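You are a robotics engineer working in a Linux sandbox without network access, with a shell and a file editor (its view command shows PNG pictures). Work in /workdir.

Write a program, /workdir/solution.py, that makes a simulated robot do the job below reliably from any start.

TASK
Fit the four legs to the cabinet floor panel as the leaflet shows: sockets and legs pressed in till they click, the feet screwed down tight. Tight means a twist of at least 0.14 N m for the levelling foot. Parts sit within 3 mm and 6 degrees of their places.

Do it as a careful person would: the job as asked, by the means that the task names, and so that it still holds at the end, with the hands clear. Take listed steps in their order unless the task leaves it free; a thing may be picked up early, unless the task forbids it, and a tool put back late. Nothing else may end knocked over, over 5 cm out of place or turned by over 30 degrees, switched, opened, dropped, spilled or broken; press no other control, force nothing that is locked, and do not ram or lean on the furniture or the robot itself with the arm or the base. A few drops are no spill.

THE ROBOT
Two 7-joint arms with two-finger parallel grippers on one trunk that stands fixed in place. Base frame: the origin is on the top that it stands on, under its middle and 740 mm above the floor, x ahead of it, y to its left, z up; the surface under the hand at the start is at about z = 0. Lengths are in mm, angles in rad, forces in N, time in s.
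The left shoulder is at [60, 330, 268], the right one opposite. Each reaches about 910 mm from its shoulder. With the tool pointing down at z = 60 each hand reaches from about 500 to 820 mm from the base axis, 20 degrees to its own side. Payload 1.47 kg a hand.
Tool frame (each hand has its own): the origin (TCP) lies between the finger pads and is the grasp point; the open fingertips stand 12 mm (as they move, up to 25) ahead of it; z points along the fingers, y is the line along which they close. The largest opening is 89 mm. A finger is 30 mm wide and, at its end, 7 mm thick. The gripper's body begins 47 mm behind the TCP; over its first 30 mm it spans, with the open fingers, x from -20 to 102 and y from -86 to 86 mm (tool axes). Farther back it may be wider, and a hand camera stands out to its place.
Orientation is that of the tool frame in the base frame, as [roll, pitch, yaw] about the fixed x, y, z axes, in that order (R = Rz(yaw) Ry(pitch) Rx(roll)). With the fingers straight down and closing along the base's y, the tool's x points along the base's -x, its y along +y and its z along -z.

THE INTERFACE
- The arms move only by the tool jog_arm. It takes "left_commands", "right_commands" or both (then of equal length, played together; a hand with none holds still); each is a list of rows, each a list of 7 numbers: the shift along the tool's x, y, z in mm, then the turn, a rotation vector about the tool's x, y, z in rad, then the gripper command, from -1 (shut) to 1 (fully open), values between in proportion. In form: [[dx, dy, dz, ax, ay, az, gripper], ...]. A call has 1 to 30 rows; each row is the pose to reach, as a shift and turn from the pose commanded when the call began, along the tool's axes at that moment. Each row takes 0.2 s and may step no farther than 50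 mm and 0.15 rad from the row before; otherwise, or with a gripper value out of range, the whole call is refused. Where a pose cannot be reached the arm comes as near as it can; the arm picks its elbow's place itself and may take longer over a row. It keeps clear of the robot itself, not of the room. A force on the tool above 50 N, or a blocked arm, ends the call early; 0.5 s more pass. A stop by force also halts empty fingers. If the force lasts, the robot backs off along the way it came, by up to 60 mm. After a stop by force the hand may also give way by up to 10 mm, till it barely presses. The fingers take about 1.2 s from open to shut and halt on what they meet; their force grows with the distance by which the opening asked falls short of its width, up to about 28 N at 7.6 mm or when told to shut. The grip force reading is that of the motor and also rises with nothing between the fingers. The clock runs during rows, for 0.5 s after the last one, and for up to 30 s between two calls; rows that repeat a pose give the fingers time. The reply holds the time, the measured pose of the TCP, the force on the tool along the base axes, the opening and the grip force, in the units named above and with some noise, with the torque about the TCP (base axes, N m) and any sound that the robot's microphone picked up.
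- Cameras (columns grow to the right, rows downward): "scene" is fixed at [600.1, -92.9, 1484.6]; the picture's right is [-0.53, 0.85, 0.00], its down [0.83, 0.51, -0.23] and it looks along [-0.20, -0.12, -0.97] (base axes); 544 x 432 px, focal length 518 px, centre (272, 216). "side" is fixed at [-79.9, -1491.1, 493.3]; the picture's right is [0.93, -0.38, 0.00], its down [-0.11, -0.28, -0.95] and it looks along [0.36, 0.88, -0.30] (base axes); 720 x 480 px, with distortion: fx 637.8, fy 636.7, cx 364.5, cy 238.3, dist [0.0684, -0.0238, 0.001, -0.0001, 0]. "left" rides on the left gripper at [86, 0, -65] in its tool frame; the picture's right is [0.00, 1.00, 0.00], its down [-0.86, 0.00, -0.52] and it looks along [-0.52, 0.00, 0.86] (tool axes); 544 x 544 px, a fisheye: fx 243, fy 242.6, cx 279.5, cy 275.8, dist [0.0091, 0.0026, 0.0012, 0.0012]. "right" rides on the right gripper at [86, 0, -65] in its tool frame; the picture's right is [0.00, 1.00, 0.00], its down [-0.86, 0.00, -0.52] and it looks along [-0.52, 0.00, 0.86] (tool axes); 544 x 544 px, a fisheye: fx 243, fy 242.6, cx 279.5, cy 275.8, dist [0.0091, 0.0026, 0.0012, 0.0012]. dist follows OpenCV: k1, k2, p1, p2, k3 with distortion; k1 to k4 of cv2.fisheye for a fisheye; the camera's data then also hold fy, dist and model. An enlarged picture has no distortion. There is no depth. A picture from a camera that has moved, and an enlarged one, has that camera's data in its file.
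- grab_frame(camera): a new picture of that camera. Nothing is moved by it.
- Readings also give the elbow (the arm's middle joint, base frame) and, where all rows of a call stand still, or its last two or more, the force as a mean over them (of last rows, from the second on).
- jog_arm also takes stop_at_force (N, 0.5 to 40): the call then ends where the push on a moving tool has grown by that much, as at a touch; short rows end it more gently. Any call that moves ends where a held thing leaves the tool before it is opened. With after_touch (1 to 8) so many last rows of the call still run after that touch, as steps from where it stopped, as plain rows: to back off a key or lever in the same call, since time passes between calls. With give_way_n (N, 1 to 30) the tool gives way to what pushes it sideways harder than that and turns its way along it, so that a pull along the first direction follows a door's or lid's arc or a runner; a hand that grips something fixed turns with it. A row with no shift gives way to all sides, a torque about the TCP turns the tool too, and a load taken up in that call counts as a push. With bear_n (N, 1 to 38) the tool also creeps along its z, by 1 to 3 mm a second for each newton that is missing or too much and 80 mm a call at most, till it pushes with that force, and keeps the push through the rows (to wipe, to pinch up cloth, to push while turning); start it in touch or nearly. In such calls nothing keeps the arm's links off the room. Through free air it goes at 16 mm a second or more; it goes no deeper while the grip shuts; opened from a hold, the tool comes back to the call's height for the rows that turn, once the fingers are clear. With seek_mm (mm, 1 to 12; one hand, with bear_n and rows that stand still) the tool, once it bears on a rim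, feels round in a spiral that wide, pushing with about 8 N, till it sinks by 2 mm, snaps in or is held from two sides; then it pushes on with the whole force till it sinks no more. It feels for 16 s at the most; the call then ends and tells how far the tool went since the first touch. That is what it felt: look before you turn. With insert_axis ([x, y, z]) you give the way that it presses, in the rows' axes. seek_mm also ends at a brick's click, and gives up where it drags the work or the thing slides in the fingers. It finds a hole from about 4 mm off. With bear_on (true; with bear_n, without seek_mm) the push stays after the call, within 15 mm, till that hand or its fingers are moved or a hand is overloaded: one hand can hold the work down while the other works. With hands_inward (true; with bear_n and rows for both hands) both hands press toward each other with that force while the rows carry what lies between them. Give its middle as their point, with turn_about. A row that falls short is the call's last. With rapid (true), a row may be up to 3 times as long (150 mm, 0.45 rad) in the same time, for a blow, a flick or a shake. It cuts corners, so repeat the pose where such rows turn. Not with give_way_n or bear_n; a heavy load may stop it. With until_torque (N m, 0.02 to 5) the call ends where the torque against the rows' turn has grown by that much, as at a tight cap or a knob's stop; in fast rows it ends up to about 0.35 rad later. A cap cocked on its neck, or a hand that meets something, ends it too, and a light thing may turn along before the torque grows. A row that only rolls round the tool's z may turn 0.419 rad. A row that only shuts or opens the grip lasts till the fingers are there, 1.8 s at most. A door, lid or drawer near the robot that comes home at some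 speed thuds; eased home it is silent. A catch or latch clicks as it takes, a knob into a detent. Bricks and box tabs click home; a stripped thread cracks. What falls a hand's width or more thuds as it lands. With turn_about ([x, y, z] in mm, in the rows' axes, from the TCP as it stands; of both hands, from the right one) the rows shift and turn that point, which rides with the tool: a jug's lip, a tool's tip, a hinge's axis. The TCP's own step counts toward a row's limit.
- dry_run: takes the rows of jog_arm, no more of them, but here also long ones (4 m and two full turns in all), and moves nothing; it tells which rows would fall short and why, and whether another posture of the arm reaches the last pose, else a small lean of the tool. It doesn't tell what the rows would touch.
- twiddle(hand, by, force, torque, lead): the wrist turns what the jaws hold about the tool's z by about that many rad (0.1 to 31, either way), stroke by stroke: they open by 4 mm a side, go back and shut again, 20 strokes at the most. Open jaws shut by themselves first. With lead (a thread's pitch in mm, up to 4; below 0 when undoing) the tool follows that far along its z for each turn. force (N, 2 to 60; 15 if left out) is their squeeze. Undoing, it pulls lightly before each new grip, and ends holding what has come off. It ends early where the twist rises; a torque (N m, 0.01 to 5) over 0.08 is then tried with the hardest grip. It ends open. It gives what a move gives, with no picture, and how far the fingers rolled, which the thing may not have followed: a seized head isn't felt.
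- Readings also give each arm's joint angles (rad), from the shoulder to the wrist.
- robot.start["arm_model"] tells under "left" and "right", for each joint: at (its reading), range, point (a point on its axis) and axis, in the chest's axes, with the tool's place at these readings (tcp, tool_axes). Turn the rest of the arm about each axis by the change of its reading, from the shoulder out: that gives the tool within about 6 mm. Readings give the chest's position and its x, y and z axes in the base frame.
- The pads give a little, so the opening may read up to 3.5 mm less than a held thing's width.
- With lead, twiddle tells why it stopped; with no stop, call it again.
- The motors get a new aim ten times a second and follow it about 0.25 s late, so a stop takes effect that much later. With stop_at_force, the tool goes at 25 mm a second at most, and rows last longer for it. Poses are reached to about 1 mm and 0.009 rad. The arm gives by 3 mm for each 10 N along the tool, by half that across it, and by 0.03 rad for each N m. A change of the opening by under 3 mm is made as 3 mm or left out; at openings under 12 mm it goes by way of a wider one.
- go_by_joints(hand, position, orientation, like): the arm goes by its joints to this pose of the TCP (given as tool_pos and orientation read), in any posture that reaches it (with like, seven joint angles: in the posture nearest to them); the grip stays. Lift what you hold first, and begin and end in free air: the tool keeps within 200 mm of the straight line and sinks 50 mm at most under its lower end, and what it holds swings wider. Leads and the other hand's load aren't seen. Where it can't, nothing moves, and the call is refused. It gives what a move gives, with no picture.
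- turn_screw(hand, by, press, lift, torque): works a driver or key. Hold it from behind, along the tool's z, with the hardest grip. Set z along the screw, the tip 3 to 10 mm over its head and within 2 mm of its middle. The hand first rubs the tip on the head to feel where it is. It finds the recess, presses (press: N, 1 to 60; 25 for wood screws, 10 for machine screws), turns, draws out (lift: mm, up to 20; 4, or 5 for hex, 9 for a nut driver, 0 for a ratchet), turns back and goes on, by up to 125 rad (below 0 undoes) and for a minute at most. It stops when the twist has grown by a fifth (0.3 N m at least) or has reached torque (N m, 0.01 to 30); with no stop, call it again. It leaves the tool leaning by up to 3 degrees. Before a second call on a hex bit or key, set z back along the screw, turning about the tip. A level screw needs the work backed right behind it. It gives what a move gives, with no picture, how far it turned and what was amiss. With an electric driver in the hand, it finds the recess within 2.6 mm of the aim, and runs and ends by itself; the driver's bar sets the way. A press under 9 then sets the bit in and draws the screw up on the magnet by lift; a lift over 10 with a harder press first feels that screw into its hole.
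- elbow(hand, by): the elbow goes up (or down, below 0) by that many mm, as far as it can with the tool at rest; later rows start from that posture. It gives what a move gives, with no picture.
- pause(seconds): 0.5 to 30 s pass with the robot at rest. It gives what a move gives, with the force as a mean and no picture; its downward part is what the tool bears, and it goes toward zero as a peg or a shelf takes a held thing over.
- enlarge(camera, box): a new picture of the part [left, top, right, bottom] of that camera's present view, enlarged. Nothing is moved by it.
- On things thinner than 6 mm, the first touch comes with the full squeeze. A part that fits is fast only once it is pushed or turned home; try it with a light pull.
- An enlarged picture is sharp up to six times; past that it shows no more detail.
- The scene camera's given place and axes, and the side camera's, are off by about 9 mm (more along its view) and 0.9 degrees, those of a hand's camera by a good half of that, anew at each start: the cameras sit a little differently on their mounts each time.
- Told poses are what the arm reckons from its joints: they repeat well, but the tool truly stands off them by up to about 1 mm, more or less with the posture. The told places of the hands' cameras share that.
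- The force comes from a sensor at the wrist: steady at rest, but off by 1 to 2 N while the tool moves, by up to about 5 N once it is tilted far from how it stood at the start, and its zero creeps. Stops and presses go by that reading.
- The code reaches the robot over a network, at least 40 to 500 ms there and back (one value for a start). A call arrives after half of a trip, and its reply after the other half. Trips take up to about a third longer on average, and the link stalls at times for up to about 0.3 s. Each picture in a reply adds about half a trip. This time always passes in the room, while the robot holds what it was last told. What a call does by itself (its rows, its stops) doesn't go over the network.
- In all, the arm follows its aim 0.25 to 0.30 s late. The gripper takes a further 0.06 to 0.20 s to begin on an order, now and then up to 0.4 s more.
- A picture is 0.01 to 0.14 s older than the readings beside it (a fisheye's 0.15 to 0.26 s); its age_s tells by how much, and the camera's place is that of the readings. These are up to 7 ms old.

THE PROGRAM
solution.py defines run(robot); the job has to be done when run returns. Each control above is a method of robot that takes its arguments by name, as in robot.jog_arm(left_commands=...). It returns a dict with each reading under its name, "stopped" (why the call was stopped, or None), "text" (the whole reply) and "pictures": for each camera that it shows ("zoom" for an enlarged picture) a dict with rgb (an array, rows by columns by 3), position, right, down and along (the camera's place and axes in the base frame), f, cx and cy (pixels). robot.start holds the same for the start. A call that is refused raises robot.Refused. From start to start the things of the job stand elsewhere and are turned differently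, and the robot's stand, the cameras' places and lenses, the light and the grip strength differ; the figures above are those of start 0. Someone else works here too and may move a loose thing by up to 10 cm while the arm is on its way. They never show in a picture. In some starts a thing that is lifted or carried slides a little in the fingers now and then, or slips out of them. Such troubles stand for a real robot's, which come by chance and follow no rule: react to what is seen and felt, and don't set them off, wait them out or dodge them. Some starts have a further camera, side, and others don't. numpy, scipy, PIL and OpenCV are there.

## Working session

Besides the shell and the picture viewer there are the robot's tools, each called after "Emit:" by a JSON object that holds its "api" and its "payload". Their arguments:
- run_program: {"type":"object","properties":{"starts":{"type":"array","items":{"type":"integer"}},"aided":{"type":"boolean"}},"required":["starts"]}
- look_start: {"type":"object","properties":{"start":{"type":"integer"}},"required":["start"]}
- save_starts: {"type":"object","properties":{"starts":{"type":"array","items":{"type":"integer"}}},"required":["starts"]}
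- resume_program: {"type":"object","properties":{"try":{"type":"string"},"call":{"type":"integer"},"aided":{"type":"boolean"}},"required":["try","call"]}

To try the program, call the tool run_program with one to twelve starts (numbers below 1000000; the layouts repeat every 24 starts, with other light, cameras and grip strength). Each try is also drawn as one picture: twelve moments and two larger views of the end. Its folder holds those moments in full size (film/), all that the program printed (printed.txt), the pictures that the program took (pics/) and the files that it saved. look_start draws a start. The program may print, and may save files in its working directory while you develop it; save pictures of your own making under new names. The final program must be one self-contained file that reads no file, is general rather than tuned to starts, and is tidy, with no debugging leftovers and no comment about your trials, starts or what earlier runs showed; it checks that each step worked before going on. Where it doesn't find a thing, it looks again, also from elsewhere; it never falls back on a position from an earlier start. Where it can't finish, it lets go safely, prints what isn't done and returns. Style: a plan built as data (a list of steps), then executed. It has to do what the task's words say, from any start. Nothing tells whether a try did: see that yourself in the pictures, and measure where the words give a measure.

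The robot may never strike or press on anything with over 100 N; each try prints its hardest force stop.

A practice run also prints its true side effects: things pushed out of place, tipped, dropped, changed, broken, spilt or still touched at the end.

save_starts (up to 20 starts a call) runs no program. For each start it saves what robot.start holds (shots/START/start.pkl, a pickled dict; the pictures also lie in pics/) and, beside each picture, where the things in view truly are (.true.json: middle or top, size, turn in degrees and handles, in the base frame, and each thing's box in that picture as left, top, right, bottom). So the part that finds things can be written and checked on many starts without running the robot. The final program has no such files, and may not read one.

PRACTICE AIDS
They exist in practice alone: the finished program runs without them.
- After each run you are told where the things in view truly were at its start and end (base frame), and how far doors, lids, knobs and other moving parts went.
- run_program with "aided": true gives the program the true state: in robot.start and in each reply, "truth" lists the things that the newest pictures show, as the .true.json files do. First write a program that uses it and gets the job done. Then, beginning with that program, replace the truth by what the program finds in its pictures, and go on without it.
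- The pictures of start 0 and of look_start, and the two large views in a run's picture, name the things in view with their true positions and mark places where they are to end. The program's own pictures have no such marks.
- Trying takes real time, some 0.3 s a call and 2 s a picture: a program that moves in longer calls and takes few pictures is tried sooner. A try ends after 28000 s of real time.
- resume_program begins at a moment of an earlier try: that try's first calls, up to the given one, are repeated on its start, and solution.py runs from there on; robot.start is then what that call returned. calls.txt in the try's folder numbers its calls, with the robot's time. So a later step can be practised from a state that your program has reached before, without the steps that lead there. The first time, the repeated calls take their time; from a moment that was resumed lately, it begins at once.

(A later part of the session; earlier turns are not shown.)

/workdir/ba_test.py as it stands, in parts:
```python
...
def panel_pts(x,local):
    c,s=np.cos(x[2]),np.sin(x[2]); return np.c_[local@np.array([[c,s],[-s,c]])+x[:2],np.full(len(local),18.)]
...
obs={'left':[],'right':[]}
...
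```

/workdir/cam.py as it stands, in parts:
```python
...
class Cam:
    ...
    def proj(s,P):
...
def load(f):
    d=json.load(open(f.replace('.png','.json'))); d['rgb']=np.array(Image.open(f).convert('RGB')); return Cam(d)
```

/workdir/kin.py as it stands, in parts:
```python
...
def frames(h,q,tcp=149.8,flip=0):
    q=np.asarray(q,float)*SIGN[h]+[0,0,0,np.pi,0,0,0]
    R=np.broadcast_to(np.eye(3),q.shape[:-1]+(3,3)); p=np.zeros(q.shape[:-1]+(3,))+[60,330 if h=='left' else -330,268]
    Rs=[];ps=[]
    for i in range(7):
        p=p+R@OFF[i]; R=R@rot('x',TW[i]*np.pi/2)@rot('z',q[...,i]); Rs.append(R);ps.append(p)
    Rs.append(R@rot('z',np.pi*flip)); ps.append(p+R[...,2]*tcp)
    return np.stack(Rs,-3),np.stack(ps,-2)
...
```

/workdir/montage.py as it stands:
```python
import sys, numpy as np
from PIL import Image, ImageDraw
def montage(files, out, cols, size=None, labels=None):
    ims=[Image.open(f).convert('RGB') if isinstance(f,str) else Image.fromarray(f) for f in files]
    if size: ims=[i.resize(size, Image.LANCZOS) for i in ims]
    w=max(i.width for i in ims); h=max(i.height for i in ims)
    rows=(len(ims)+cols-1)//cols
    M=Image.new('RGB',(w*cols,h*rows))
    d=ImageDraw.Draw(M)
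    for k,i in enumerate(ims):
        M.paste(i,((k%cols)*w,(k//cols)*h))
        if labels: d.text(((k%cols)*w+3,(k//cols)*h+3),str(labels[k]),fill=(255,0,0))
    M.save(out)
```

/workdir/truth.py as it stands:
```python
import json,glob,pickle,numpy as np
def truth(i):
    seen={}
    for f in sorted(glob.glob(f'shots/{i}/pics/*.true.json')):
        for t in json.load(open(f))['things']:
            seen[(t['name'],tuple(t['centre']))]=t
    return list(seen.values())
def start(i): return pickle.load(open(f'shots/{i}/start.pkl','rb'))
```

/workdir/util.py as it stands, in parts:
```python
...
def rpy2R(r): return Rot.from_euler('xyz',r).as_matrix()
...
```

```bash
cd /workdir; cat > stat.py <<'E'
from truth import *
from cam import *
from kin import *
from util import rpy2R
np.set_printoptions(precision=2,suppress=True,linewidth=200)
ims=[]
for i in range(40):
    s=start(i);T=truth(i)
    P=[t for t in T if 'panel' in t['name']][0]
    e=max(np.linalg.norm(frames(h,s[h+'_joint angles'])[1][7]-s[h+'_tool_pos']) for h in('left','right'))
    line=f"{i} fk{e:.1f} "
    for h in('left','right','scene'):
        C=Cam(s['pictures'][h]);im=cv2.blur(C.rgb.astype(np.float32),(3,3))+2
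        u=np.log(im[...,0]/im[...,2]);g=im.mean(2)
        m=g>50
        hist,ed=np.histogram(u[m],np.arange(-.5,1.2,.02));hist=np.convolve(hist,[1,2,3,2,1],'same')
        pk=[ed[k]+.01 for k in range(1,len(hist)-1) if hist[k]>=hist[max(0,k-6):k+7].max() and hist[k]>hist.max()*.12]
        line+=f"| {h[0]} {np.array(pk)} g{np.percentile(g[m],50):.0f} "
        if h!='scene':
            R=rpy2R(s[h+'_orientation']);line+=str(np.round(R.T@(C.p-s[h+'_tool_pos'])-[86,0,-65],1))
    if i<24: line+=str(np.round(s['left_tool_pos']))+str(np.round(s['right_tool_pos']))
    print(line)
from montage import montage
montage([start(i)['pictures'][h]['rgb'] for i in(2,5,9,12,13,15,20,22) for h in('left','right','scene')],'m1.png',6,(330,330))
E
mv stat.py stats1.py; python3 stats1.py
```

```text
0 fk0.7 | l [0.25 0.61] g160 [1.2 0.  1. ]| r [0.13 0.49] g149 [0.4 0.6 1. ]| s [0.13 0.49] g125 [388. -51. 330.][ 195. -707.  298.]
1 fk1.1 | l [-0.01  0.31] g154 [-1.4 -0.3  2.3]| r [-0.01  0.27] g141 [ 0.3 -0.7  1.4]| s [-0.03  0.31] g149 [ 67. 730. 349.][463.  13. 331.]
2 fk0.8 | l [-0.01  0.29] g168 [-0.1 -0.4  0.9]| r [0.03 0.35] g157 [ 0.6 -0.2  1.1]| s [0.01 0.35] g173 [186. 710. 320.][388.  52. 306.]
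3 fk0.6 | l [0.07 0.41] g160 [0.7 0.7 1. ]| r [0.03 0.35] g157 [-0.3  0.   1.1]| s [0.07 0.41] g144 [390. -37. 336.][  68. -730.  302.]
4 fk0.8 | l [0.09 0.43] g141 [0.7 0.9 0.7]| r [0.05 0.37] g147 [0.2 0.4 0.7]| s [0.03 0.37] g130 [412. 490. 294.][462.  27. 295.]
5 fk0.9 | l [0.09 0.41] g159 [-0.5 -0.   0.9]| r [0.01 0.39] g213 [ 0.2 -0.6  1. ]| s [0.09 0.45] g153 [440. 315. 265.][379. -97. 322.]
6 fk1.1 | l [-0.01  0.31] g152 [ 0.4 -0.9  0.8]| r [0.09 0.39] g152 [0.8 0.1 1.4]| s [-0.01  0.33] g141 [ 68. 730. 290.][457.  72. 253.]
7 fk0.7 | l [0.03 0.33] g166 [0.8 0.4 0.7]| r [0.07 0.41] g149 [0.2 0.  1.1]| s [0.07 0.43] g130 [ 68. 730. 297.][457.  71. 242.]
8 fk0.6 | l [0.13 0.47] g152 [-0.7 -1.2  2.6]| r [0.15 0.45] g141 [1.  0.2 1.2]| s [0.15 0.51] g144 [ 67. 731. 333.][463.   3. 333.]
9 fk0.5 | l [0.11 0.47] g131 [ 2.1 -0.6  1.4]| r [0.11 0.47] g160 [0.3 0.1 1. ]| s [0.11 0.49] g138 [387. -58. 295.][ 186. -710.  325.]
10 fk0.5 | l [0.07 0.41] g153 [-0.2 -0.9  0.8]| r [0.13 0.47] g149 [ 0.8 -0.4  1.3]| s [0.21 0.55] g139 [378. 471. 335.][462.  22. 301.]
11 fk0.8 | l [0.13 0.49] g145 [ 0.3 -0.8  0.8]| r [0.15 0.49] g142 [ 1.  -0.   1.1]| s [0.15 0.51] g143 [446. 293. 277.][ 446. -127.  241.]
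12 fk0.5 | l [0.15 0.43] g175 [ 0.6 -0.9  1. ]| r [0.13 0.47] g147 [0.7 0.1 1.1]| s [0.19 0.55] g122 [463. -17. 343.][ 363. -528.  311.]
13 fk0.6 | l [0.09 0.43] g147 [1.5 0.2 1. ]| r [0.11 0.39] g160 [0.1 0.3 0.8]| s [0.01 0.37] g144 [423. 482. 274.][462.  26. 346.]
14 fk0.4 | l [0.11 0.45] g162 [ 0.3 -1.   1.1]| r [0.13 0.43] g174 [ 0.5 -0.   0.8]| s [0.09 0.43] g149 [415. 336. 288.][381. -91. 328.]
15 fk0.8 | l [0.07 0.35] g177 [0. 1. 1.]| r [0.11 0.39] g167 [-0.2 -0.2  1.1]| s [0.01 0.35] g132 [383. -77. 342.][ 432. -473.  247.]
16 fk0.4 | l [0.17 0.53] g153 [-0.5  0.2  1. ]| r [0.13 0.45] g147 [ 0.5 -0.3  1.6]| s [0.11 0.47] g141 [462. -34. 219.][  69. -730.  349.]
17 fk0.9 | l [0.21 0.55] g142 [-0.3 -0.7  0.7]| r [0.17 0.51] g134 [ 0.5 -0.5  1.1]| s [0.17 0.53] g138 [210. 701. 342.][527. -16. 304.]
18 fk0.3 | l [0.03 0.37] g132 [0.7 0.9 0.9]| r [-0.01  0.33] g133 [-0.2  0.4  1.2]| s [0.05 0.41] g113 [427. 180. 299.][ 428. -177.  261.]
19 fk1.2 | l [0.17 0.51] g149 [ 1.3 -0.4  0.7]| r [0.09 0.43] g147 [0.4 0.3 1.3]| s [0.23 0.57] g125 [499. 402. 261.][457. -75. 271.]
20 fk1.0 | l [-0.11  0.21] g150 [-0.5 -0.3  0.9]| r [-0.01  0.29] g158 [ 0.7 -0.4  1.3]| s [-0.01  0.33] g144 [371. 430. 308.][389.  46. 298.]
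21 fk0.9 | l [0.19 0.49] g159 [-0.5 -0.1  1.1]| r [0.17 0.47] g139 [ 0.6 -0.5  1.2]| s [0.13 0.49] g136 [386. -59. 313.][  68. -730.  349.]
22 fk0.6 | l [0.13 0.49] g160 [1.1 0.4 1.1]| r [0.11 0.37] g166 [-0.   0.3  0.8]| s [0.11 0.45] g156 [421. 192. 279.][ 666. -330.  216.]
23 fk0.7 | l [0.09 0.41] g175 [-0.4  0.6  1. ]| r [-0.03  0.25] g145 [-0.2 -0.1  1.1]| s [-0.01  0.33] g139 [388. -53. 288.][ 187. -710.  315.]
24 fk0.6 | l [0.05 0.39] g133 [0.5 0.7 0.8]| r [-0.05  0.25] g148 [-0.   0.1  1. ]| s [-0.03  0.33] g138 
25 fk1.1 | l [0.11 0.41] g171 [ 1.2 -0.8  1.2]| r [0.09 0.41] g177 [1.  0.6 1.3]| s [0.11 0.45] g148 
26 fk0.3 | l [0.15 0.49] g142 [-0.5 -0.3  0.8]| r [0.09 0.41] g151 [-1.4 -0.3  3.8]| s [0.13 0.47] g157 
27 fk1.0 | l [0.19 0.49] g174 [-0.4  0.2  0.7]| r [0.15 0.45] g174 [ 0.2 -0.   0.8]| s [0.19 0.55] g142 
28 fk0.5 | l [0.01 0.31] g190 [ 0.2 -0.9  0.8]| r [0.01 0.31] g154 [1.  0.2 1.3]| s [0.01 0.35] g152 
29 fk0.4 | l [-0.01  0.33] g142 [ 1.1 -0.5  0.8]| r [0.01 0.33] g135 [0.9 0.1 1.3]| s [-0.01  0.35] g137 
30 fk0.9 | l [0.09 0.41] g132 [0.3 1.  1. ]| r [0.01 0.33] g146 [-0.3 -0.1  1.2]| s [0.07 0.43] g143 
31 fk0.5 | l [0.15 0.47] g159 [0.2 0.5 0.7]| r [0.17 0.49] g147 [-0.2  0.1  0.8]| s [0.05 0.43] g116 
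32 fk1.1 | l [0.03 0.35] g161 [-0.4  0.   1. ]| r [0.11 0.41] g204 [ 0.1 -0.3  1.1]| s [0.13 0.47] g142 
33 fk0.9 | l [-0.09  0.23] g156 [0.8 0.5 0.9]| r [0.01 0.33] g154 [0.3 0.4 1.2]| s [-0.05  0.29] g142 
34 fk0.4 | l [0.03 0.35] g145 [0.8 0.7 0.6]| r [0.07 0.39] g157 [-0.2  0.2  1. ]| s [0.07 0.45] g124 
35 fk1.0 | l [0.13 0.49] g157 [0.4 0.8 0.7]| r [0.21 0.55] g148 [-0.   0.3  1.1]| s [0.19 0.55] g150 
36 fk0.3 | l [0.13 0.41] g177 [1.1 0.6 0.9]| r [0.11 0.43] g160 [0.2 0.4 1. ]| s [0.01 0.35] g147 
37 fk0.6 | l [0.03 0.37] g152 [1.  0.7 1.8]| r [0.03 0.31] g166 [-0.  -0.4  1.3]| s [0.03 0.39] g146 
38 fk0.8 | l [-0.01  0.33] g141 [-0.4  0.9  0.9]| r [-0.01  0.31] g142 [-0.2 -0.3  1.2]| s [-0.01  0.33] g125 
39 fk0.5 | l [0.13 0.43] g157 [ 0.1 -0.7  0.7]| r [0.11 0.45] g166 [0.7 0.2 1.1]| s [0.11 0.45] g165 
```

View /workdir/m1.png

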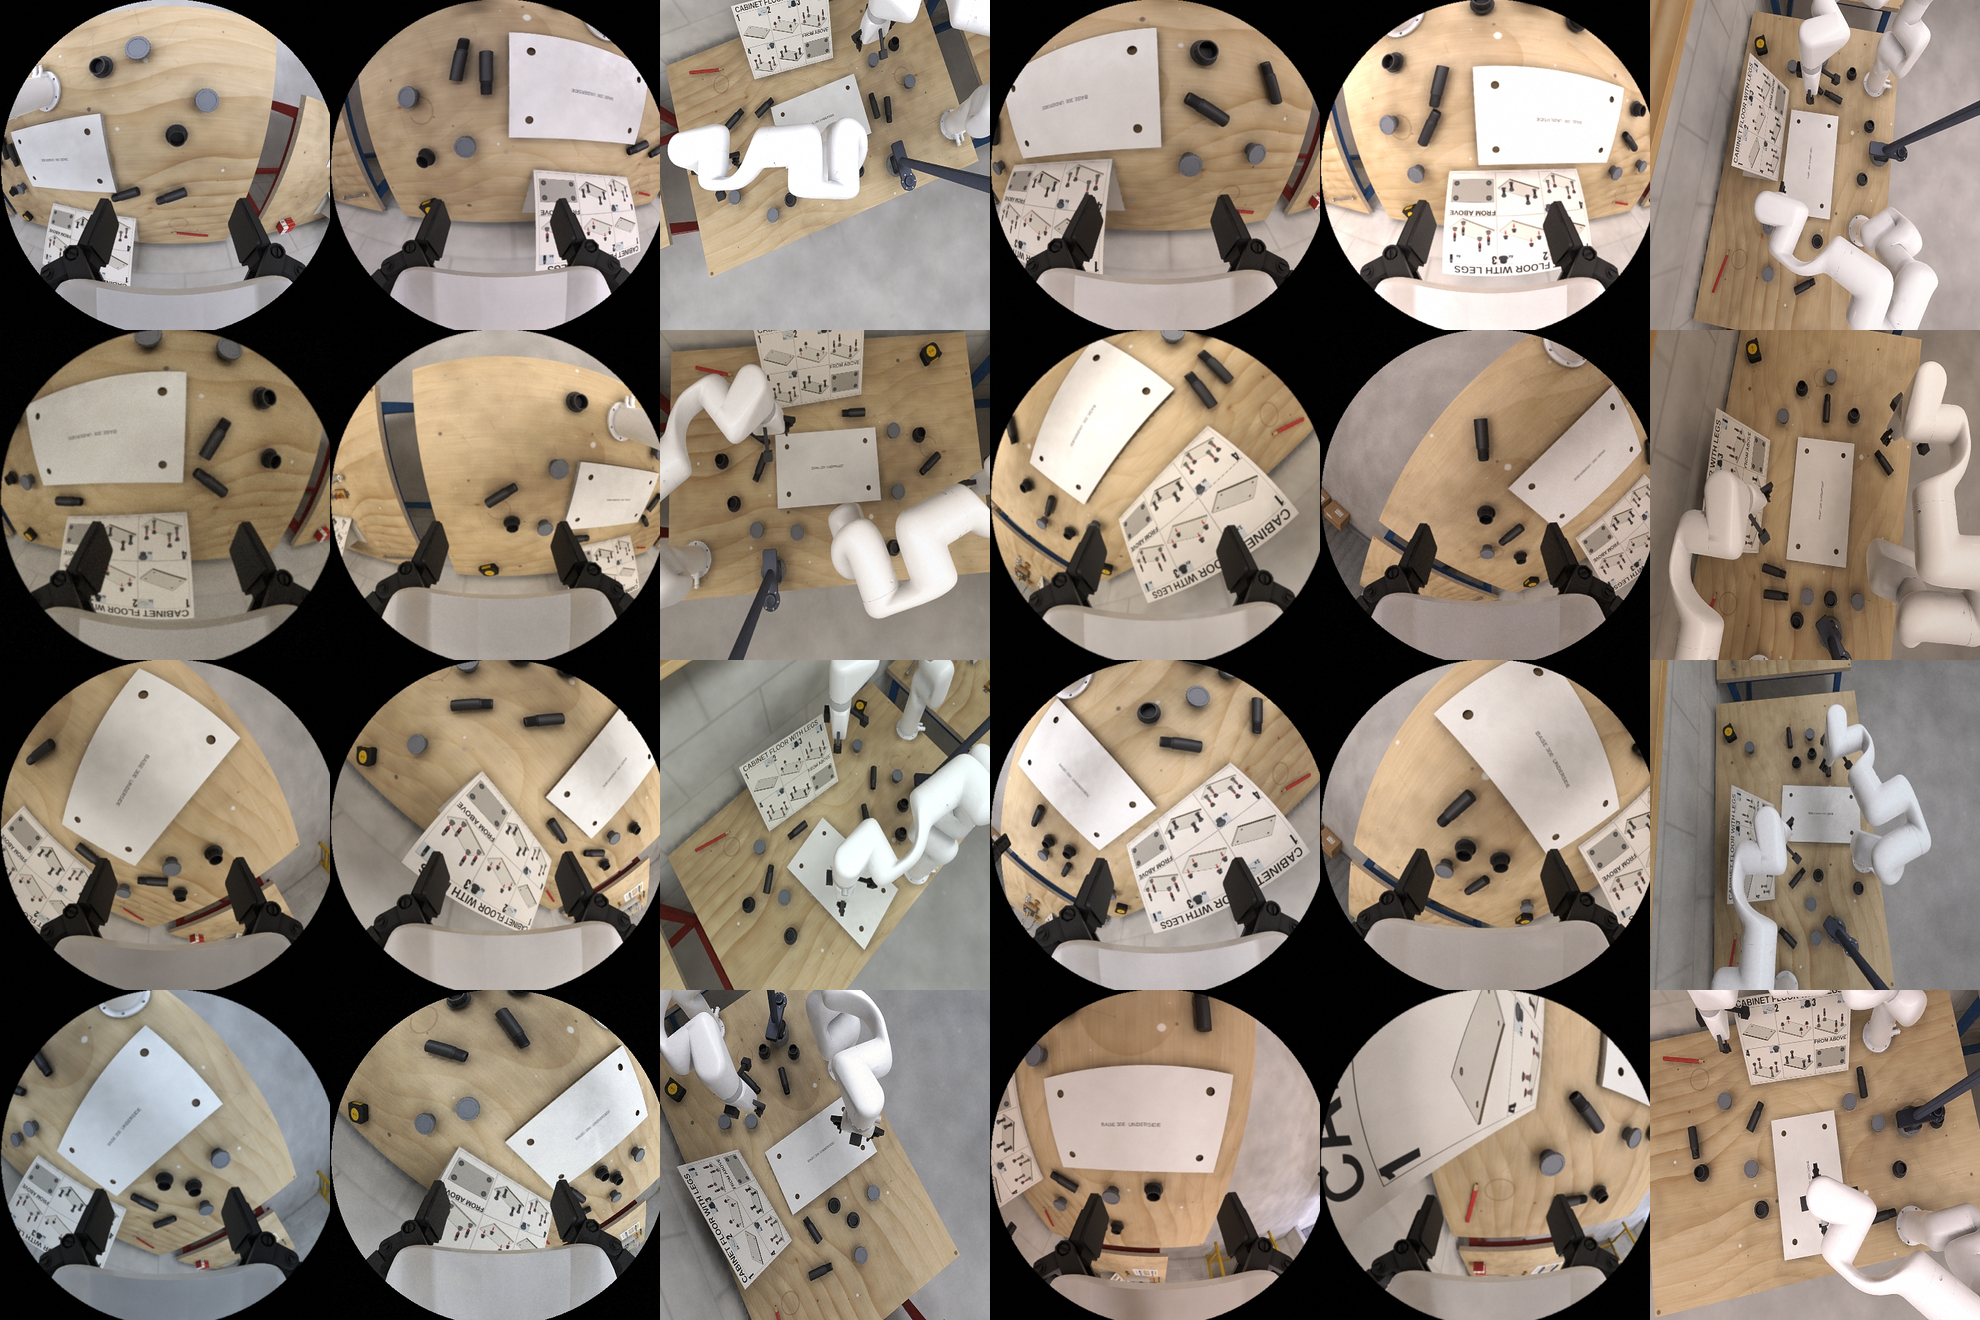

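```bash
cd /workdir; cat > ba2.py <<'E'
exec(open('ba_test.py').read().split('import copy')[0])
import copy
np.set_printoptions(precision=2,suppress=True,linewidth=200)
M=np.array([[0,1,0],[-.8564,0,-.5164],[-.5164,0,.8564]])
LL=dict(zip(F,L))
for f,l in LL.items():
    h='left' if 'left' in f else 'right'; C=load(f)
    p=np.array(l[h+'_tool_pos']);R=rpy2R(l[h+'_orientation'])
    d=R.T@(C.p-p)-[86,0,-65]
    print(h,p,np.array(l[h+'_orientation']),d,R@d,1000*Rot.from_matrix(M@(C.R@R).T).as_rotvec())
def run(h,tool):
    def res(x):
        out=[];e=x[3:]
        for f,C,k,uv in obs[h]:
            D=copy.copy(C)
            if tool:
                l=LL[f];p=np.array(l[h+'_tool_pos']);R=rpy2R(l[h+'_orientation']);D.p=p+R@[86,0,-65];D.R=M@R.T
            D.p=D.p+e[:3]@D.R; D.R=Rot.from_rotvec(e[3:6]).as_matrix()@D.R
            out+=list((D.proj(panel_pts(x,H*[175,85]))[k]-uv)/0.3)
        return np.array(out+list(e[:3]/8)+list(e[3:6]/0.01))
    r=least_squares(res,[340,50,-np.pi/2]+[0]*6,x_scale='jac',loss='soft_l1')
    print(h,tool,0.3*np.sqrt(np.mean(r.fun**2)),r.x*[1,1,57.3,1,1,1,57.3,57.3,57.3])
for h in obs:
    for t in(0,1): run(h,t)
E
python3 ba2.py
```

```text
[ 86.59829751   1.24032861 -64.29810613] [[ 4.78290269e-04  9.99999040e-01  1.30035789e-03]
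 [-8.55731803e-01  1.08211847e-03 -5.17418505e-01]
 [-5.17419416e-01 -8.65281368e-04  8.55731500e-01]]
[ 8.74618151e+01  3.93304752e-02 -6.44875132e+01] [[ 2.81259207e-03  9.99996028e-01  1.83242076e-04]
 [-8.55181936e-01  2.50026625e-03 -5.18321913e-01]
 [-5.18320312e-01  1.30112279e-03  8.55185571e-01]]
left [379.9 100.2 249.4] [ 3.14  0.   -3.14] [0.6  1.24 0.7 ] [-0.6   1.24 -0.7 ] [-1.22 -0.87 -1.08]
left [330.   80.1 230.3] [3.14 0.   1.94] [1.46 0.04 0.51] [-0.49  1.38 -0.51] [-2.27  1.3  -2.5 ]
left [329.3  67.9 190.2] [-3.14  0.01  1.36] [ 1.01 -0.66  0.57] [-0.44  1.12 -0.57] [ 1.18  1.   -0.95]
left [336.4  86.4 179.6] [-3.14 -0.01  1.42] [ 1.4  -0.57  0.84] [-0.36  1.47 -0.83] [-0.19 -0.28 -0.34]
left [299.7 199.7 109.2] [-3.14  0.   -3.14] [0.61 0.87 1.04] [-0.61  0.87 -1.04] [-0.1   0.2   0.85]
left [400.1 100.  250.9] [ 3.14 -0.41  3.14] [0.21 1.02 1.21] [-0.67  1.02 -1.03] [-2.05 -0.34 -0.29]
right [379.6   0.2 250.7] [ 3.14  0.   -3.14] [-0.36  0.31  0.66] [ 0.36  0.31 -0.66] [ 0.23 -0.09  0.17]
right [330.2  19.9 230.7] [-3.14  0.   -1.94] [-0.07 -0.22  1.1 ] [ 0.23 -0.01 -1.1 ] [-1.09 -1.19  0.81]
right [330.5  32.2 189. ] [ 3.14  0.   -1.36] [ 0.12 -0.28  0.9 ] [ 0.3  -0.06 -0.9 ] [ 1.02 -0.55 -1.24]
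right [379.6 -81.1 120.2] [-3.14 -0.   -1.64] [-0.18 -0.57  0.97] [ 0.59  0.13 -0.97] [-1.46  1.64  0.26]
right [300.5 -99.  110.5] [ 3.14  0.   -3.14] [-0.43  0.18  1.03] [ 0.43  0.19 -1.03] [0.69 0.57 0.03]
right [400.7  -0.5 249.8] [ 3.14 -0.41  3.14] [-0.36 -0.1   0.75] [ 0.03 -0.1  -0.83] [-0.88  0.    0.31]
left 0 0.19340823270367286 [340.56  51.09 -89.56  -1.46   5.9    0.49   0.01  -0.66   0.4 ]
left 1 0.28813706086971963 [340.39  49.89 -89.64  -2.1    5.22   0.96   0.06  -0.69   0.35]
right 0 0.3528701253143301 [342.05  50.78 -90.16   1.59   1.7  -11.72   0.27   0.02  -0.47]
right 1 0.4254409845097428 [341.44  50.62 -90.1    1.87   1.53 -11.02   0.22   0.06  -0.43]
```

```bash
mkdir -p /workdir/src && cd /workdir && cat > src/10_model.py <<'E'
"""Fit four sockets, four legs and four levelling feet to a cabinet floor panel.

The hand cameras find the bench, the leaflet, the panel and the parts, and are
calibrated on the panel. Arm moves are planned against that model. Lengths are
in mm, angles in rad; a pose is a 4 x 4 matrix in the base frame.
"""
import heapq
import itertools
import re
from collections import namedtuple
from functools import lru_cache

import cv2
import numpy as np
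from scipy import ndimage
from scipy.optimize import least_squares, linear_sum_assignment
from scipy.spatial.transform import Rotation

# ---------------------------------------------------------------- the things

BENCH = (1400.0, 900.0)
LEAFLET = (420.0, 193.0, 265.0)
PANEL = (450.0, 264.0, 18.0)
HOLES = np.array([[175.0, 85, 18], [-175, 85, 18], [-175, -85, 18], [175, -85, 18]])
HOLE_RADIUS = 10.0

# A part is a stack of cylinders (from, to, radius) along its own z, which
# points up once it is fitted.
SHAPES = {
    'socket': ((0, 12, 9.75), (12, 17, 29.0), (17, 44, 20.8)),
    'leg': ((0, 77, 16.3), (77, 101, 14.2), (101, 105, 13.3)),
    'foot': ((0, 28, 19.5), (28, 40, 28.5)),
}
# Elevations of that axis at which a part can rest; the usual one comes first.
RESTS = {
    'socket': np.radians([90, -90, -17.5, 58]),
    'leg': np.radians([0, 90, -90]),
    'foot': np.radians([90, -90, 17.8]),
}
# Held from its upper end, then from its lower end: the width between the pads
# and the place along the axis that the fingertips reach.
GRIPS = {
    'socket': ((42.0, 20.0), (58.0, 26.0)),
    'leg': ((32.5, 38.0), (32.5, 72.0)),
    'foot': ((57.0, 17.0), (39.0, 25.0)),
}
# Height of a part's lower end over the bench: at first touch, and when home.
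ENTRY = {'socket': 18.0, 'leg': 50.0, 'foot': 128.0}
SEAT = {'socket': 6.0, 'leg': 23.0, 'foot': 101.0}
THREAD_START = 110.0
THREAD_PITCH = 3.0
TIGHT = 0.25

UP = np.array([0.0, 0.0, 1.0])


class Setback(Exception):
    """A step did not work out, and may be tried again."""


# ------------------------------------------------------------------ geometry

def pose_of(position=(0, 0, 0), turn=(0, 0, 0)):
    """The pose with this position and this rotation vector."""
    pose = np.eye(4)
    pose[:3, :3] = cv2.Rodrigues(np.array(turn, float))[0]
    pose[:3, 3] = position
    return pose


def flat_pose(x, y, yaw):
    return pose_of((x, y, 0), (0, 0, yaw))


def inverse(pose):
    return np.linalg.inv(pose)


def apply(pose, points):
    return np.asarray(points, float) @ pose[:3, :3].T + pose[:3, 3]


def shifted(pose, shift):
    return pose_of(shift) @ pose


def turn_of(matrix):
    return Rotation.from_matrix(matrix[:3, :3]).as_rotvec()


def yaw_of(pose):
    """Heading of a pose whose y axis is level."""
    return np.arctan2(-pose[0, 1], pose[1, 1])


def length(vectors):
    return np.linalg.norm(vectors, axis=-1)


def axis_turns(axis, angles):
    """Rotation matrices about coordinate axis 0, 1 or 2."""
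    i, j = (axis + 1) % 3, (axis + 2) % 3
    turns = np.zeros(np.shape(angles) + (3, 3))
    turns[..., axis, axis] = 1
    turns[..., i, i] = turns[..., j, j] = np.cos(angles)
    turns[..., j, i] = np.sin(angles)
    turns[..., i, j] = -turns[..., j, i]
    return turns


def resting_pose(kind, rest, xy, yaw, floor):
    """Pose of a part that rests on a level surface with its middle over xy."""
    elevation = RESTS[kind][rest]
    low = min(end * np.sin(elevation) - radius * np.cos(elevation)
              for *ends, radius in SHAPES[kind] for end in ends)
    back = SHAPES[kind][-1][1] / 2 * np.cos(elevation)
    return flat_pose(*xy, yaw) @ pose_of((-back, 0, floor - low), (0, np.pi / 2 - elevation, 0))


class Part:
    """A loose part; distance is that from which it was seen."""

    def __init__(self, kind, rest, pose, distance=0.0):
        self.kind, self.rest, self.pose, self.distance = kind, rest, pose, distance
        self.shape = SHAPES[kind]
        self.failures = 0

    @property
    def middle(self):
        return apply(self.pose, (0, 0, self.shape[-1][1] / 2))

    @property
    def standing(self):
        return abs(self.pose[2, 2]) > 0.99


# ----------------------------------------------------------------- the robot

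HANDS = ('left', 'right')
OTHER = {'left': 'right', 'right': 'left'}
OPEN = 89.0
# The model is that of the right arm; the left arm is its mirror image.
MIRROR = {'left': np.array([1.0, -1, 1]), 'right': np.ones(3)}
SHOULDER = np.array([60.0, -330, 268])
OFFSETS = np.array([[0, 0, 0], [0, 0, 0], [0, -293, 0], [52.5, 0, 0],
                    [77.5, -342.5, 0], [0, 0, 0], [76, 97, 0]])
TWISTS = axis_turns(0, np.array([0, -1, 1, 1, 1, 1, -1]) * np.pi / 2)
SENSE = np.array([1, 1, 1, -1, 1, 1, 1])
ZERO = np.array([0, 0, 0, np.pi, 0, 0, 0])
TOOL_LENGTH = 149.8
LOWER = np.array([-3.054, -2.025, -3.054, -0.052, -3.054, -1.658, -3.054])
UPPER = np.array([3.054, 2.059, 3.054, 3.159, 3.054, 3.107, 3.054])

# Capsules (link, end, end, radius) around the links.
LINKS = (
    (0, (0, 0, -110), (0, 0, 0), 52), (0, (0, 0, 0), (0, 45, 0), 52),
    (1, (0, 0, 85), (0, -115, 85), 52), (1, (0, -120, 85), (0, -120, 0), 50),
    (1, (0, -120, 0), (0, -210, 0), 47),
    (2, (0, 0, -90), (52, 0, 0), 48), (2, (52, 0, 0), (52, -30, 0), 45),
    (3, (0, 0, 70), (77, -60, 70), 44), (3, (77, -70, 70), (77, -70, 0), 42),
    (3, (77, -70, 0), (77, -170, 0), 41),
    (4, (0, 0, -170), (0, 60, -70), 35), (4, (0, 62, -70), (0, 62, 0), 38),
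    (5, (0, 0, -30), (0, 0, 10), 42), (5, (0, 0, 10), (76, -15, 0), 42),
    (5, (76, -20, 0), (76, 70, 0), 42),
    (6, (0, 0, -30), (0, 0, 20), 42),
)
# Cylinders (end, end, radius) of the camera mast and of the right arm's base.
MAST = (
    ((0, 0, 0), (0, 0, 50), 50), ((0, 0, 50), (0, 0, 95), 40),
    ((-110, 0, 107), (90, 0, 107), 38), ((-10, 0, 110), (-175, 0, 720), 24),
    ((-175, 0, 700), (-175, 0, 870), 24), ((-130, -75, 820), (-130, 75, 820), 60),
)
BASE = (
    ((60, -330, 0), (60, -330, 14), 64), ((60, -330, 0), (60, -330, 170), 50),
    ((60, -330, 40), (-35, -330, 40), 32),
)


def shoulder(hand):
    return SHOULDER * MIRROR[hand]


def mirrored(hand, pose):
    flip = np.append(MIRROR[hand], 1)
    return pose * flip * flip[:, None]


def link_frames(joints):
    """Axes and origins of the seven links and the tool, for any batch of postures."""
    spins = axis_turns(2, np.asarray(joints) * SENSE + ZERO)
    axes, origin = np.eye(3), np.zeros(spins.shape[:-3] + (3,)) + SHOULDER
    all_axes, origins = [], []
    for i in range(7):
        origin = origin + axes @ OFFSETS[i]
        axes = axes @ TWISTS[i] @ spins[..., i, :, :]
        all_axes.append(axes)
        origins.append(origin)
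    return (np.stack(all_axes + [axes], -3),
            np.stack(origins + [origin + TOOL_LENGTH * axes[..., 2]], -2))


def tool_pose(hand, joints):
    axes, origins = link_frames(joints)
    pose = np.eye(4)
    pose[:3, :3], pose[:3, 3] = axes[7], origins[7]
    return mirrored(hand, pose)


def jacobian(axes, origins):
    """Tool speed for each joint's; shifts are in units of 300 mm."""
    spin = axes[..., :7, :, 2] * SENSE[:, None]
    shift = np.cross(spin, origins[..., 7:, :] - origins[..., :7, :]) / 300
    return np.swapaxes(np.concatenate([shift, spin], -1), -1, -2)


def postures(hand, pose, spare=0.08):
    """Postures that reach a pose, solved in closed form for many last joint angles."""
    pose = mirrored(hand, pose)
    t7 = np.arange(-2.96, 2.97, 0.08)
    wrist = pose[:3, :3] @ axis_turns(2, -t7) @ TWISTS[6].T
    span = pose[:3, 3] - TOOL_LENGTH * pose[:3, 2] - wrist @ OFFSETS[6] - SHOULDER
    upper, crank, knee, fore = -OFFSETS[2, 1], OFFSETS[3, 0], OFFSETS[4, 0], -OFFSETS[4, 1]
    m, n = crank * knee - upper * fore, crank * fore + upper * knee
    found = []
    with np.errstate(invalid='ignore', divide='ignore'):
        excess = (span ** 2).sum(1) - upper ** 2 - crank ** 2 - knee ** 2 - fore ** 2
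        t4 = np.arctan2(n, m) - np.arccos(excess / 2 / np.hypot(m, n))
        c, s = np.cos(t4)[:, None], np.sin(t4)[:, None]
        a, b = crank + knee * c + fore * s, upper + knee * s - fore * c
        dx, dy = (span * wrist[..., 0]).sum(1), (span * wrist[..., 1]).sum(1)
        for bend in (1, -1):
            t6 = np.arctan2(dx, dy) + bend * np.arccos((a * s - b * c)[:, 0] / np.hypot(dx, dy))
            z5 = wrist[..., 0] * np.sin(t6)[:, None] + wrist[..., 1] * np.cos(t6)[:, None]
            x3 = (c * span + b * z5) / (a * c + b * s)
            z3 = (s * span - a * z5) / (a * c + b * s)
            y3 = np.cross(z3, x3)
            t5 = np.arctan2((wrist[..., 2] * (c * x3 + s * z3)).sum(1), (wrist[..., 2] * y3).sum(1))
            t6 = (t6 + np.pi) % (2 * np.pi) - np.pi
            for k in (1, -1):
                t1, t2 = np.arctan2(k * z3[:, 1], k * z3[:, 0]), k * np.arccos(z3[:, 2])
                t3 = np.arctan2(k * y3[:, 2], -k * x3[:, 2])
                found.append((np.stack([t1, t2, t3, t4, t5, t6, t7], 1) - ZERO) * SENSE)
    found = np.concatenate(found)
    return found[((found > LOWER + spare) & (found < UPPER - spare)).all(1)]


def follow(hand, joints, goal, steps=4):
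    """Postures along the straight line to a pose with the least joint motion, or None."""
    start = mirrored(hand, tool_pose(hand, joints))
    goal = mirrored(hand, goal)
    turn = turn_of(goal @ start.T if False else goal[:3, :3] @ start[:3, :3].T)
    way = [np.asarray(joints, float)]
    for share in np.arange(1, steps + 1) / steps:
        position = start[:3, 3] + share * (goal[:3, 3] - start[:3, 3])
        facing = pose_of(turn=turn * share)[:3, :3] @ start[:3, :3]
        joints = way[-1]
        for _ in range(6):
            axes, origins = link_frames(joints)
            error = np.append((position - origins[7]) / 300, np.cross(axes[7].T, facing.T).sum(0) / 2)
            if length(error) < 1e-3:
                break
            rates = jacobian(axes, origins)
            joints = joints + rates.T @ np.linalg.solve(rates @ rates.T + 1e-4 * np.eye(6), error)
        else:
            return None
        if (joints < LOWER + 0.03).any() or (joints > UPPER - 0.03).any():
            return None
        way.append(joints)
    return np.array(way)


def beads(start, end, radius):
    """Spheres (x, y, z, radius) that fill a capsule."""
    count = 1 + int(np.ceil(length(np.subtract(end, start)) / radius))
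    return np.c_[np.linspace(start, end, count), np.full(count, radius)]


def fingertip(opening):
    """How far the fingertips stand ahead of the TCP."""
    return np.interp(opening, (33, 42, 58, 75, 89), (24.5, 23.5, 21.5, 17.5, 12))


@lru_cache(maxsize=None)
def hand_spheres(opening):
    """Spheres that fill the gripper and its camera, in the tool frame."""
    tip, pad = fingertip(opening), opening / 2
    knuckle = (0, np.interp(opening, (0, 33, 58, 89), (42, 57, 67, 77)),
               np.interp(opening, (0, 33, 58, 89), (-42, -48, -55, -68)))
    half = np.concatenate([
        beads((-12, pad + 4, tip - 4), (12, pad + 4, tip - 4), 4.5)[::2],
        *(beads((-9, pad + 7, tip - back), (9, pad + 7, tip - back), 7.5)[::3] for back in (12, 23, 34)),
        beads((0, pad + 12, tip - 45), knuckle, 12), beads(knuckle, (0, 45, -82), 12)[1:],
        [(0, 30, -69, 23), (0, 24, -92, 31), (0, 10, -120, 39)]])
    middle = [(0, 0, -69, 23), (-40, 0, -100, 23), (91, 0, -77, 22), (68, 0, -99, 11), (48, 0, -112, 11)]
    return np.concatenate([half, half * (1, -1, 1, 1), middle])


def part_spheres(shape, pose):
    """Spheres that fill a part."""
    spheres = []
    for low, high, radius in shape:
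        size = min(radius, max((high - low) / 2, 6))
        if size > 0.6 * radius:
            inset = min(radius, (high - low) / 2)
            spheres += list(beads((0, 0, low + inset), (0, 0, high - inset), radius))
        else:
            spheres += [((radius - size) * np.cos(a), (radius - size) * np.sin(a), (low + high) / 2, size)
                        for a in np.arange(10) * np.pi / 5]
    spheres = np.array(spheres, float)
    return np.c_[apply(pose, spheres[:, :3]), spheres[:, 3]]


class Body:
    """Spheres that fill one arm, its hand and the load in it."""

    def __init__(self, hand, opening=OPEN, load=None):
        groups = [(link, beads(*capsule)) for link, *capsule in LINKS]
        groups.append((7, hand_spheres(round(opening))))
        if load is not None:
            groups.append((7, load))
        self.hand = hand
        self.link = np.concatenate([np.full(len(spheres), link) for link, spheres in groups])
        spheres = np.concatenate([spheres for _, spheres in groups])
        self.local, self.radius = spheres[:, :3], spheres[:, 3]

    def centres(self, joints):
        axes, origins = link_frames(joints)
        return MIRROR[self.hand] * np.concatenate(
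            [self.local[self.link == i] @ np.swapaxes(axes[..., i, :, :], -1, -2) + origins[..., i, None, :]
             for i in range(8)], -2)

    def spheres(self, joints):
        return np.c_[self.centres(joints), self.radius]

    def own_gap(self, centres):
        """The least gap between the wrist or hand and the rest of the arm."""
        gaps = []
        for far, near in ((self.link >= 5, self.link <= 2),
                          ((self.link == 7) & (self.local[:, 0] > 60), (self.link == 3) | (self.link == 4))):
            a, b = centres[:, far], centres[:, near]
            square = (a * a).sum(2)[:, :, None] + (b * b).sum(2)[:, None] - 2 * a @ np.swapaxes(b, 1, 2)
            gaps.append((np.sqrt(np.abs(square)) - self.radius[far, None] - self.radius[near]).min((1, 2)))
        return np.minimum(*gaps)


# ----------------------------------------------------------------- the scene

def planes(pose, rows):
    """A convex solid as six planes (normal, offset), given in the frame of a pose."""
    rows = np.array(list(rows) + [rows[0]] * (6 - len(rows)), float)
    rows /= length(rows[:, :3])[:, None]
    normals = rows[:, :3] @ pose[:3, :3].T
    return np.c_[normals, rows[:, 3] + normals @ pose[:3, 3]]


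def cylinders_of(shape, pose):
    return [(apply(pose, (0, 0, low)), apply(pose, (0, 0, high)), radius) for low, high, radius in shape]


def fixed_cylinders():
    return list(MAST) + [(MIRROR[hand] * start, MIRROR[hand] * end, radius)
                         for hand in HANDS for start, end, radius in BASE]


class Solids:
    """Convex solids, cylinders and spheres to keep clear of."""

    def __init__(self, convex, cylinders, spheres):
        self.planes = np.concatenate(convex).astype(np.float32)
        starts, ends, radii = (np.array(column, np.float32) for column in zip(*cylinders))
        self.middles, self.radii = (starts + ends) / 2, radii
        self.halves = length(ends - starts) / 2
        self.axes = (ends - starts) / (2 * self.halves[:, None])
        self.spheres = spheres.astype(np.float32)

    def distance(self, points, reach=120.0):
        """Distance of each point from the nearest solid; exact only within reach."""
        shape = points.shape[:-1]
        points = points.reshape(-1, 3).astype(np.float32)
        low, high = points.min(0) - reach, points.max(0) + reach
        sides = self.planes[:, :3] @ points.T - self.planes[:, 3:]
        least = sides.reshape(-1, 6, len(points)).max(1).min(0)

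        def squares(centres):
            return np.abs((centres * centres).sum(1)[:, None] + (points * points).sum(1) - 2 * centres @ points.T)

        size = (self.halves + self.radii)[:, None]
        near = ((self.middles + size > low) & (self.middles - size < high)).all(1)
        if near.any():
            along = self.axes[near] @ points.T - (self.axes[near] * self.middles[near]).sum(1)[:, None]
            out = np.sqrt(np.abs(squares(self.middles[near]) - along ** 2)) - self.radii[near, None]
            over = np.abs(along) - self.halves[near, None]
            gaps = np.where((out > 0) & (over > 0), np.sqrt(out * out + over * over), np.maximum(out, over))
            least = np.minimum(least, gaps.min(0))
        near = ((self.spheres[:, :3] > low - 50) & (self.spheres[:, :3] < high + 50)).all(1)
        if near.any():
            gaps = np.sqrt(squares(self.spheres[near, :3])) - self.spheres[near, 3:]
            least = np.minimum(least, gaps.min(0))
        return least.reshape(shape)


class Scene:
    """What is known of the room. The y axes of bench and leaflet point to the wall."""

    def __init__(self):
        self.bench = self.leaflet = self.panel = None
        self.loose = []
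        self.clutter = []
        self.fitted = [[] for _ in HOLES]

    def hole_pose(self, hole, height=0.0):
        return self.panel @ pose_of((*HOLES[hole, :2], height))

    def stack(self, hole):
        """The shape of what stands out of a hole."""
        return tuple((max(low + SEAT[kind], PANEL[2]), high + SEAT[kind], radius)
                     for kind in self.fitted[hole] for low, high, radius in SHAPES[kind]
                     if high + SEAT[kind] > PANEL[2])

    def inset(self, thing, size, points):
        """How far points lie inside the outline of the bench or the panel."""
        local = apply(inverse(thing), points)[..., :2]
        return (np.array(size[:2]) / 2 - np.abs(local)).min(-1)

    def floor(self, point):
        return PANEL[2] if self.inset(self.panel, PANEL, point) > 0 else 0.0

    def leaflet_corners(self):
        width, depth, height = LEAFLET
        return apply(self.leaflet, [(side * width / 2, y, z) for side in (-1, 1)
                                    for y, z in ((-depth / 2, 0), (depth / 2, 0), (30, height))])

    def solids(self, spheres=np.zeros((0, 4)), skip_part=None, skip_hole=None):
        end, wall = BENCH[0] / 2, BENCH[1] / 2
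        width, depth, height = LEAFLET
        convex = [
            planes(np.eye(4), [(0, 0, 1, 0)]),
            planes(self.bench, [(0, -1, 0, 25 - wall)]),
            # The shelf on the wall, with its brackets.
            planes(self.bench, [(0, -1, 0, 300 - wall), (0, -0.72, -1, -0.72 * wall - 520)]),
            # Whatever stands beyond the ends of the bench.
            planes(self.bench, [(-1, 0, 0, -end - 200), (0, 0, 1, 520)]),
            planes(self.bench, [(1, 0, 0, -end - 200), (0, 0, 1, 520)]),
            planes(self.leaflet, [(1, 0, 0, width / 2 + 12), (-1, 0, 0, width / 2 + 12), (0, 0, 1, height + 10),
                                  (0, -1, 0.46, depth / 2 + 12), (0, 1, 0, depth / 2 + 12)]),
            planes(self.panel, [(1, 0, 0, PANEL[0] / 2), (-1, 0, 0, PANEL[0] / 2), (0, 1, 0, PANEL[1] / 2),
                                (0, -1, 0, PANEL[1] / 2), (0, 0, 1, PANEL[2])]),
        ]
        cylinders = [(start, end, radius + 4) for start, end, radius in fixed_cylinders()]
        cylinders += [((*xy, 0), (*xy, 75), 55) for xy in self.clutter]
        for part in self.loose:
            if part is not skip_part:
                cylinders += cylinders_of(part.shape, part.pose)
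        for hole in range(len(HOLES)):
            if hole != skip_hole:
                cylinders += cylinders_of(self.stack(hole), self.hole_pose(hole))
        return Solids(convex, cylinders, spheres)


E
sed -i 's/turn_of(goal @ start.T if False else goal\[:3, :3\] @ start\[:3, :3\].T)/turn_of(goal[:3, :3] @ start[:3, :3].T)/' src/10_model.py
cat > t_kin.py <<'E'
exec(open('src/10_model.py').read())
from truth import *
import time
from util import rpy2R
for i in (0,5,22):
    s=start(i)
    for h in HANDS:
        q=np.array(s[h+'_joint angles']);T=tool_pose(h,q)
        Q=postures(h,T)
        t=time.time();w=follow(h,q,shifted(T,(0,0,-100)));t=time.time()-t
        print(T[:3,3]-s[h+'_tool_pos'],np.abs(T[:3,:3]-rpy2R(s[h+'_orientation'])).max(),len(Q),np.abs(Q-q).max(1).min(),max(np.abs(tool_pose(h,x)-T).max() for x in Q),tool_pose(h,w[-1])[:3,3]-T[:3,3],t)
b=Body('left');print(len(b.link),(b.link==7).sum(),b.own_gap(b.centres(q[None])))
E
python3 t_kin.py
```

```text
[-0.26217603 -0.63500088 -0.11431804] 0.0008775591915444051 57 0.47604079949475997 5.115907697472721e-13 [-2.38662612e-04  5.12431645e-04 -1.00001172e+02] 0.002113819122314453
[ 0.05946705  0.24355449 -0.10594257] 0.001191532593954262 75 0.04683480523508998 5.115907697472721e-13 [-2.25030041e-05  2.37185129e-04 -1.00001696e+02] 0.001638174057006836
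[ 0.00709307  0.22844575 -0.09734374] 0.002138454877437454 90 0.02736558583656923 3.410605131648481e-13 [ 1.77531205e-03  2.28041775e-03 -9.99976812e+01] 0.0018031597137451172
[-0.00133784 -0.56337628 -0.69903555] 0.002058532307040642 72 0.060506208221933644 5.684341886080801e-13 [-1.59872271e-04 -9.14766018e-06 -1.00001594e+02] 0.0016055107116699219
[-0.10207264  0.32092185 -0.34182142] 0.0014655000969535138 84 0.06068216582358721 6.252776074688882e-13 [ 2.86419319e-03  2.98481048e-03 -9.99948302e+01] 0.0017857551574707031
[ 0.38134607 -0.17564834  0.38190141] 0.001109261514963738 45 0.07311414070532718 5.684341886080801e-13 [-1.43951670e-03  4.33314062e-04 -1.00000957e+02] 0.0016078948974609375
100 47 [105.19264098]
```

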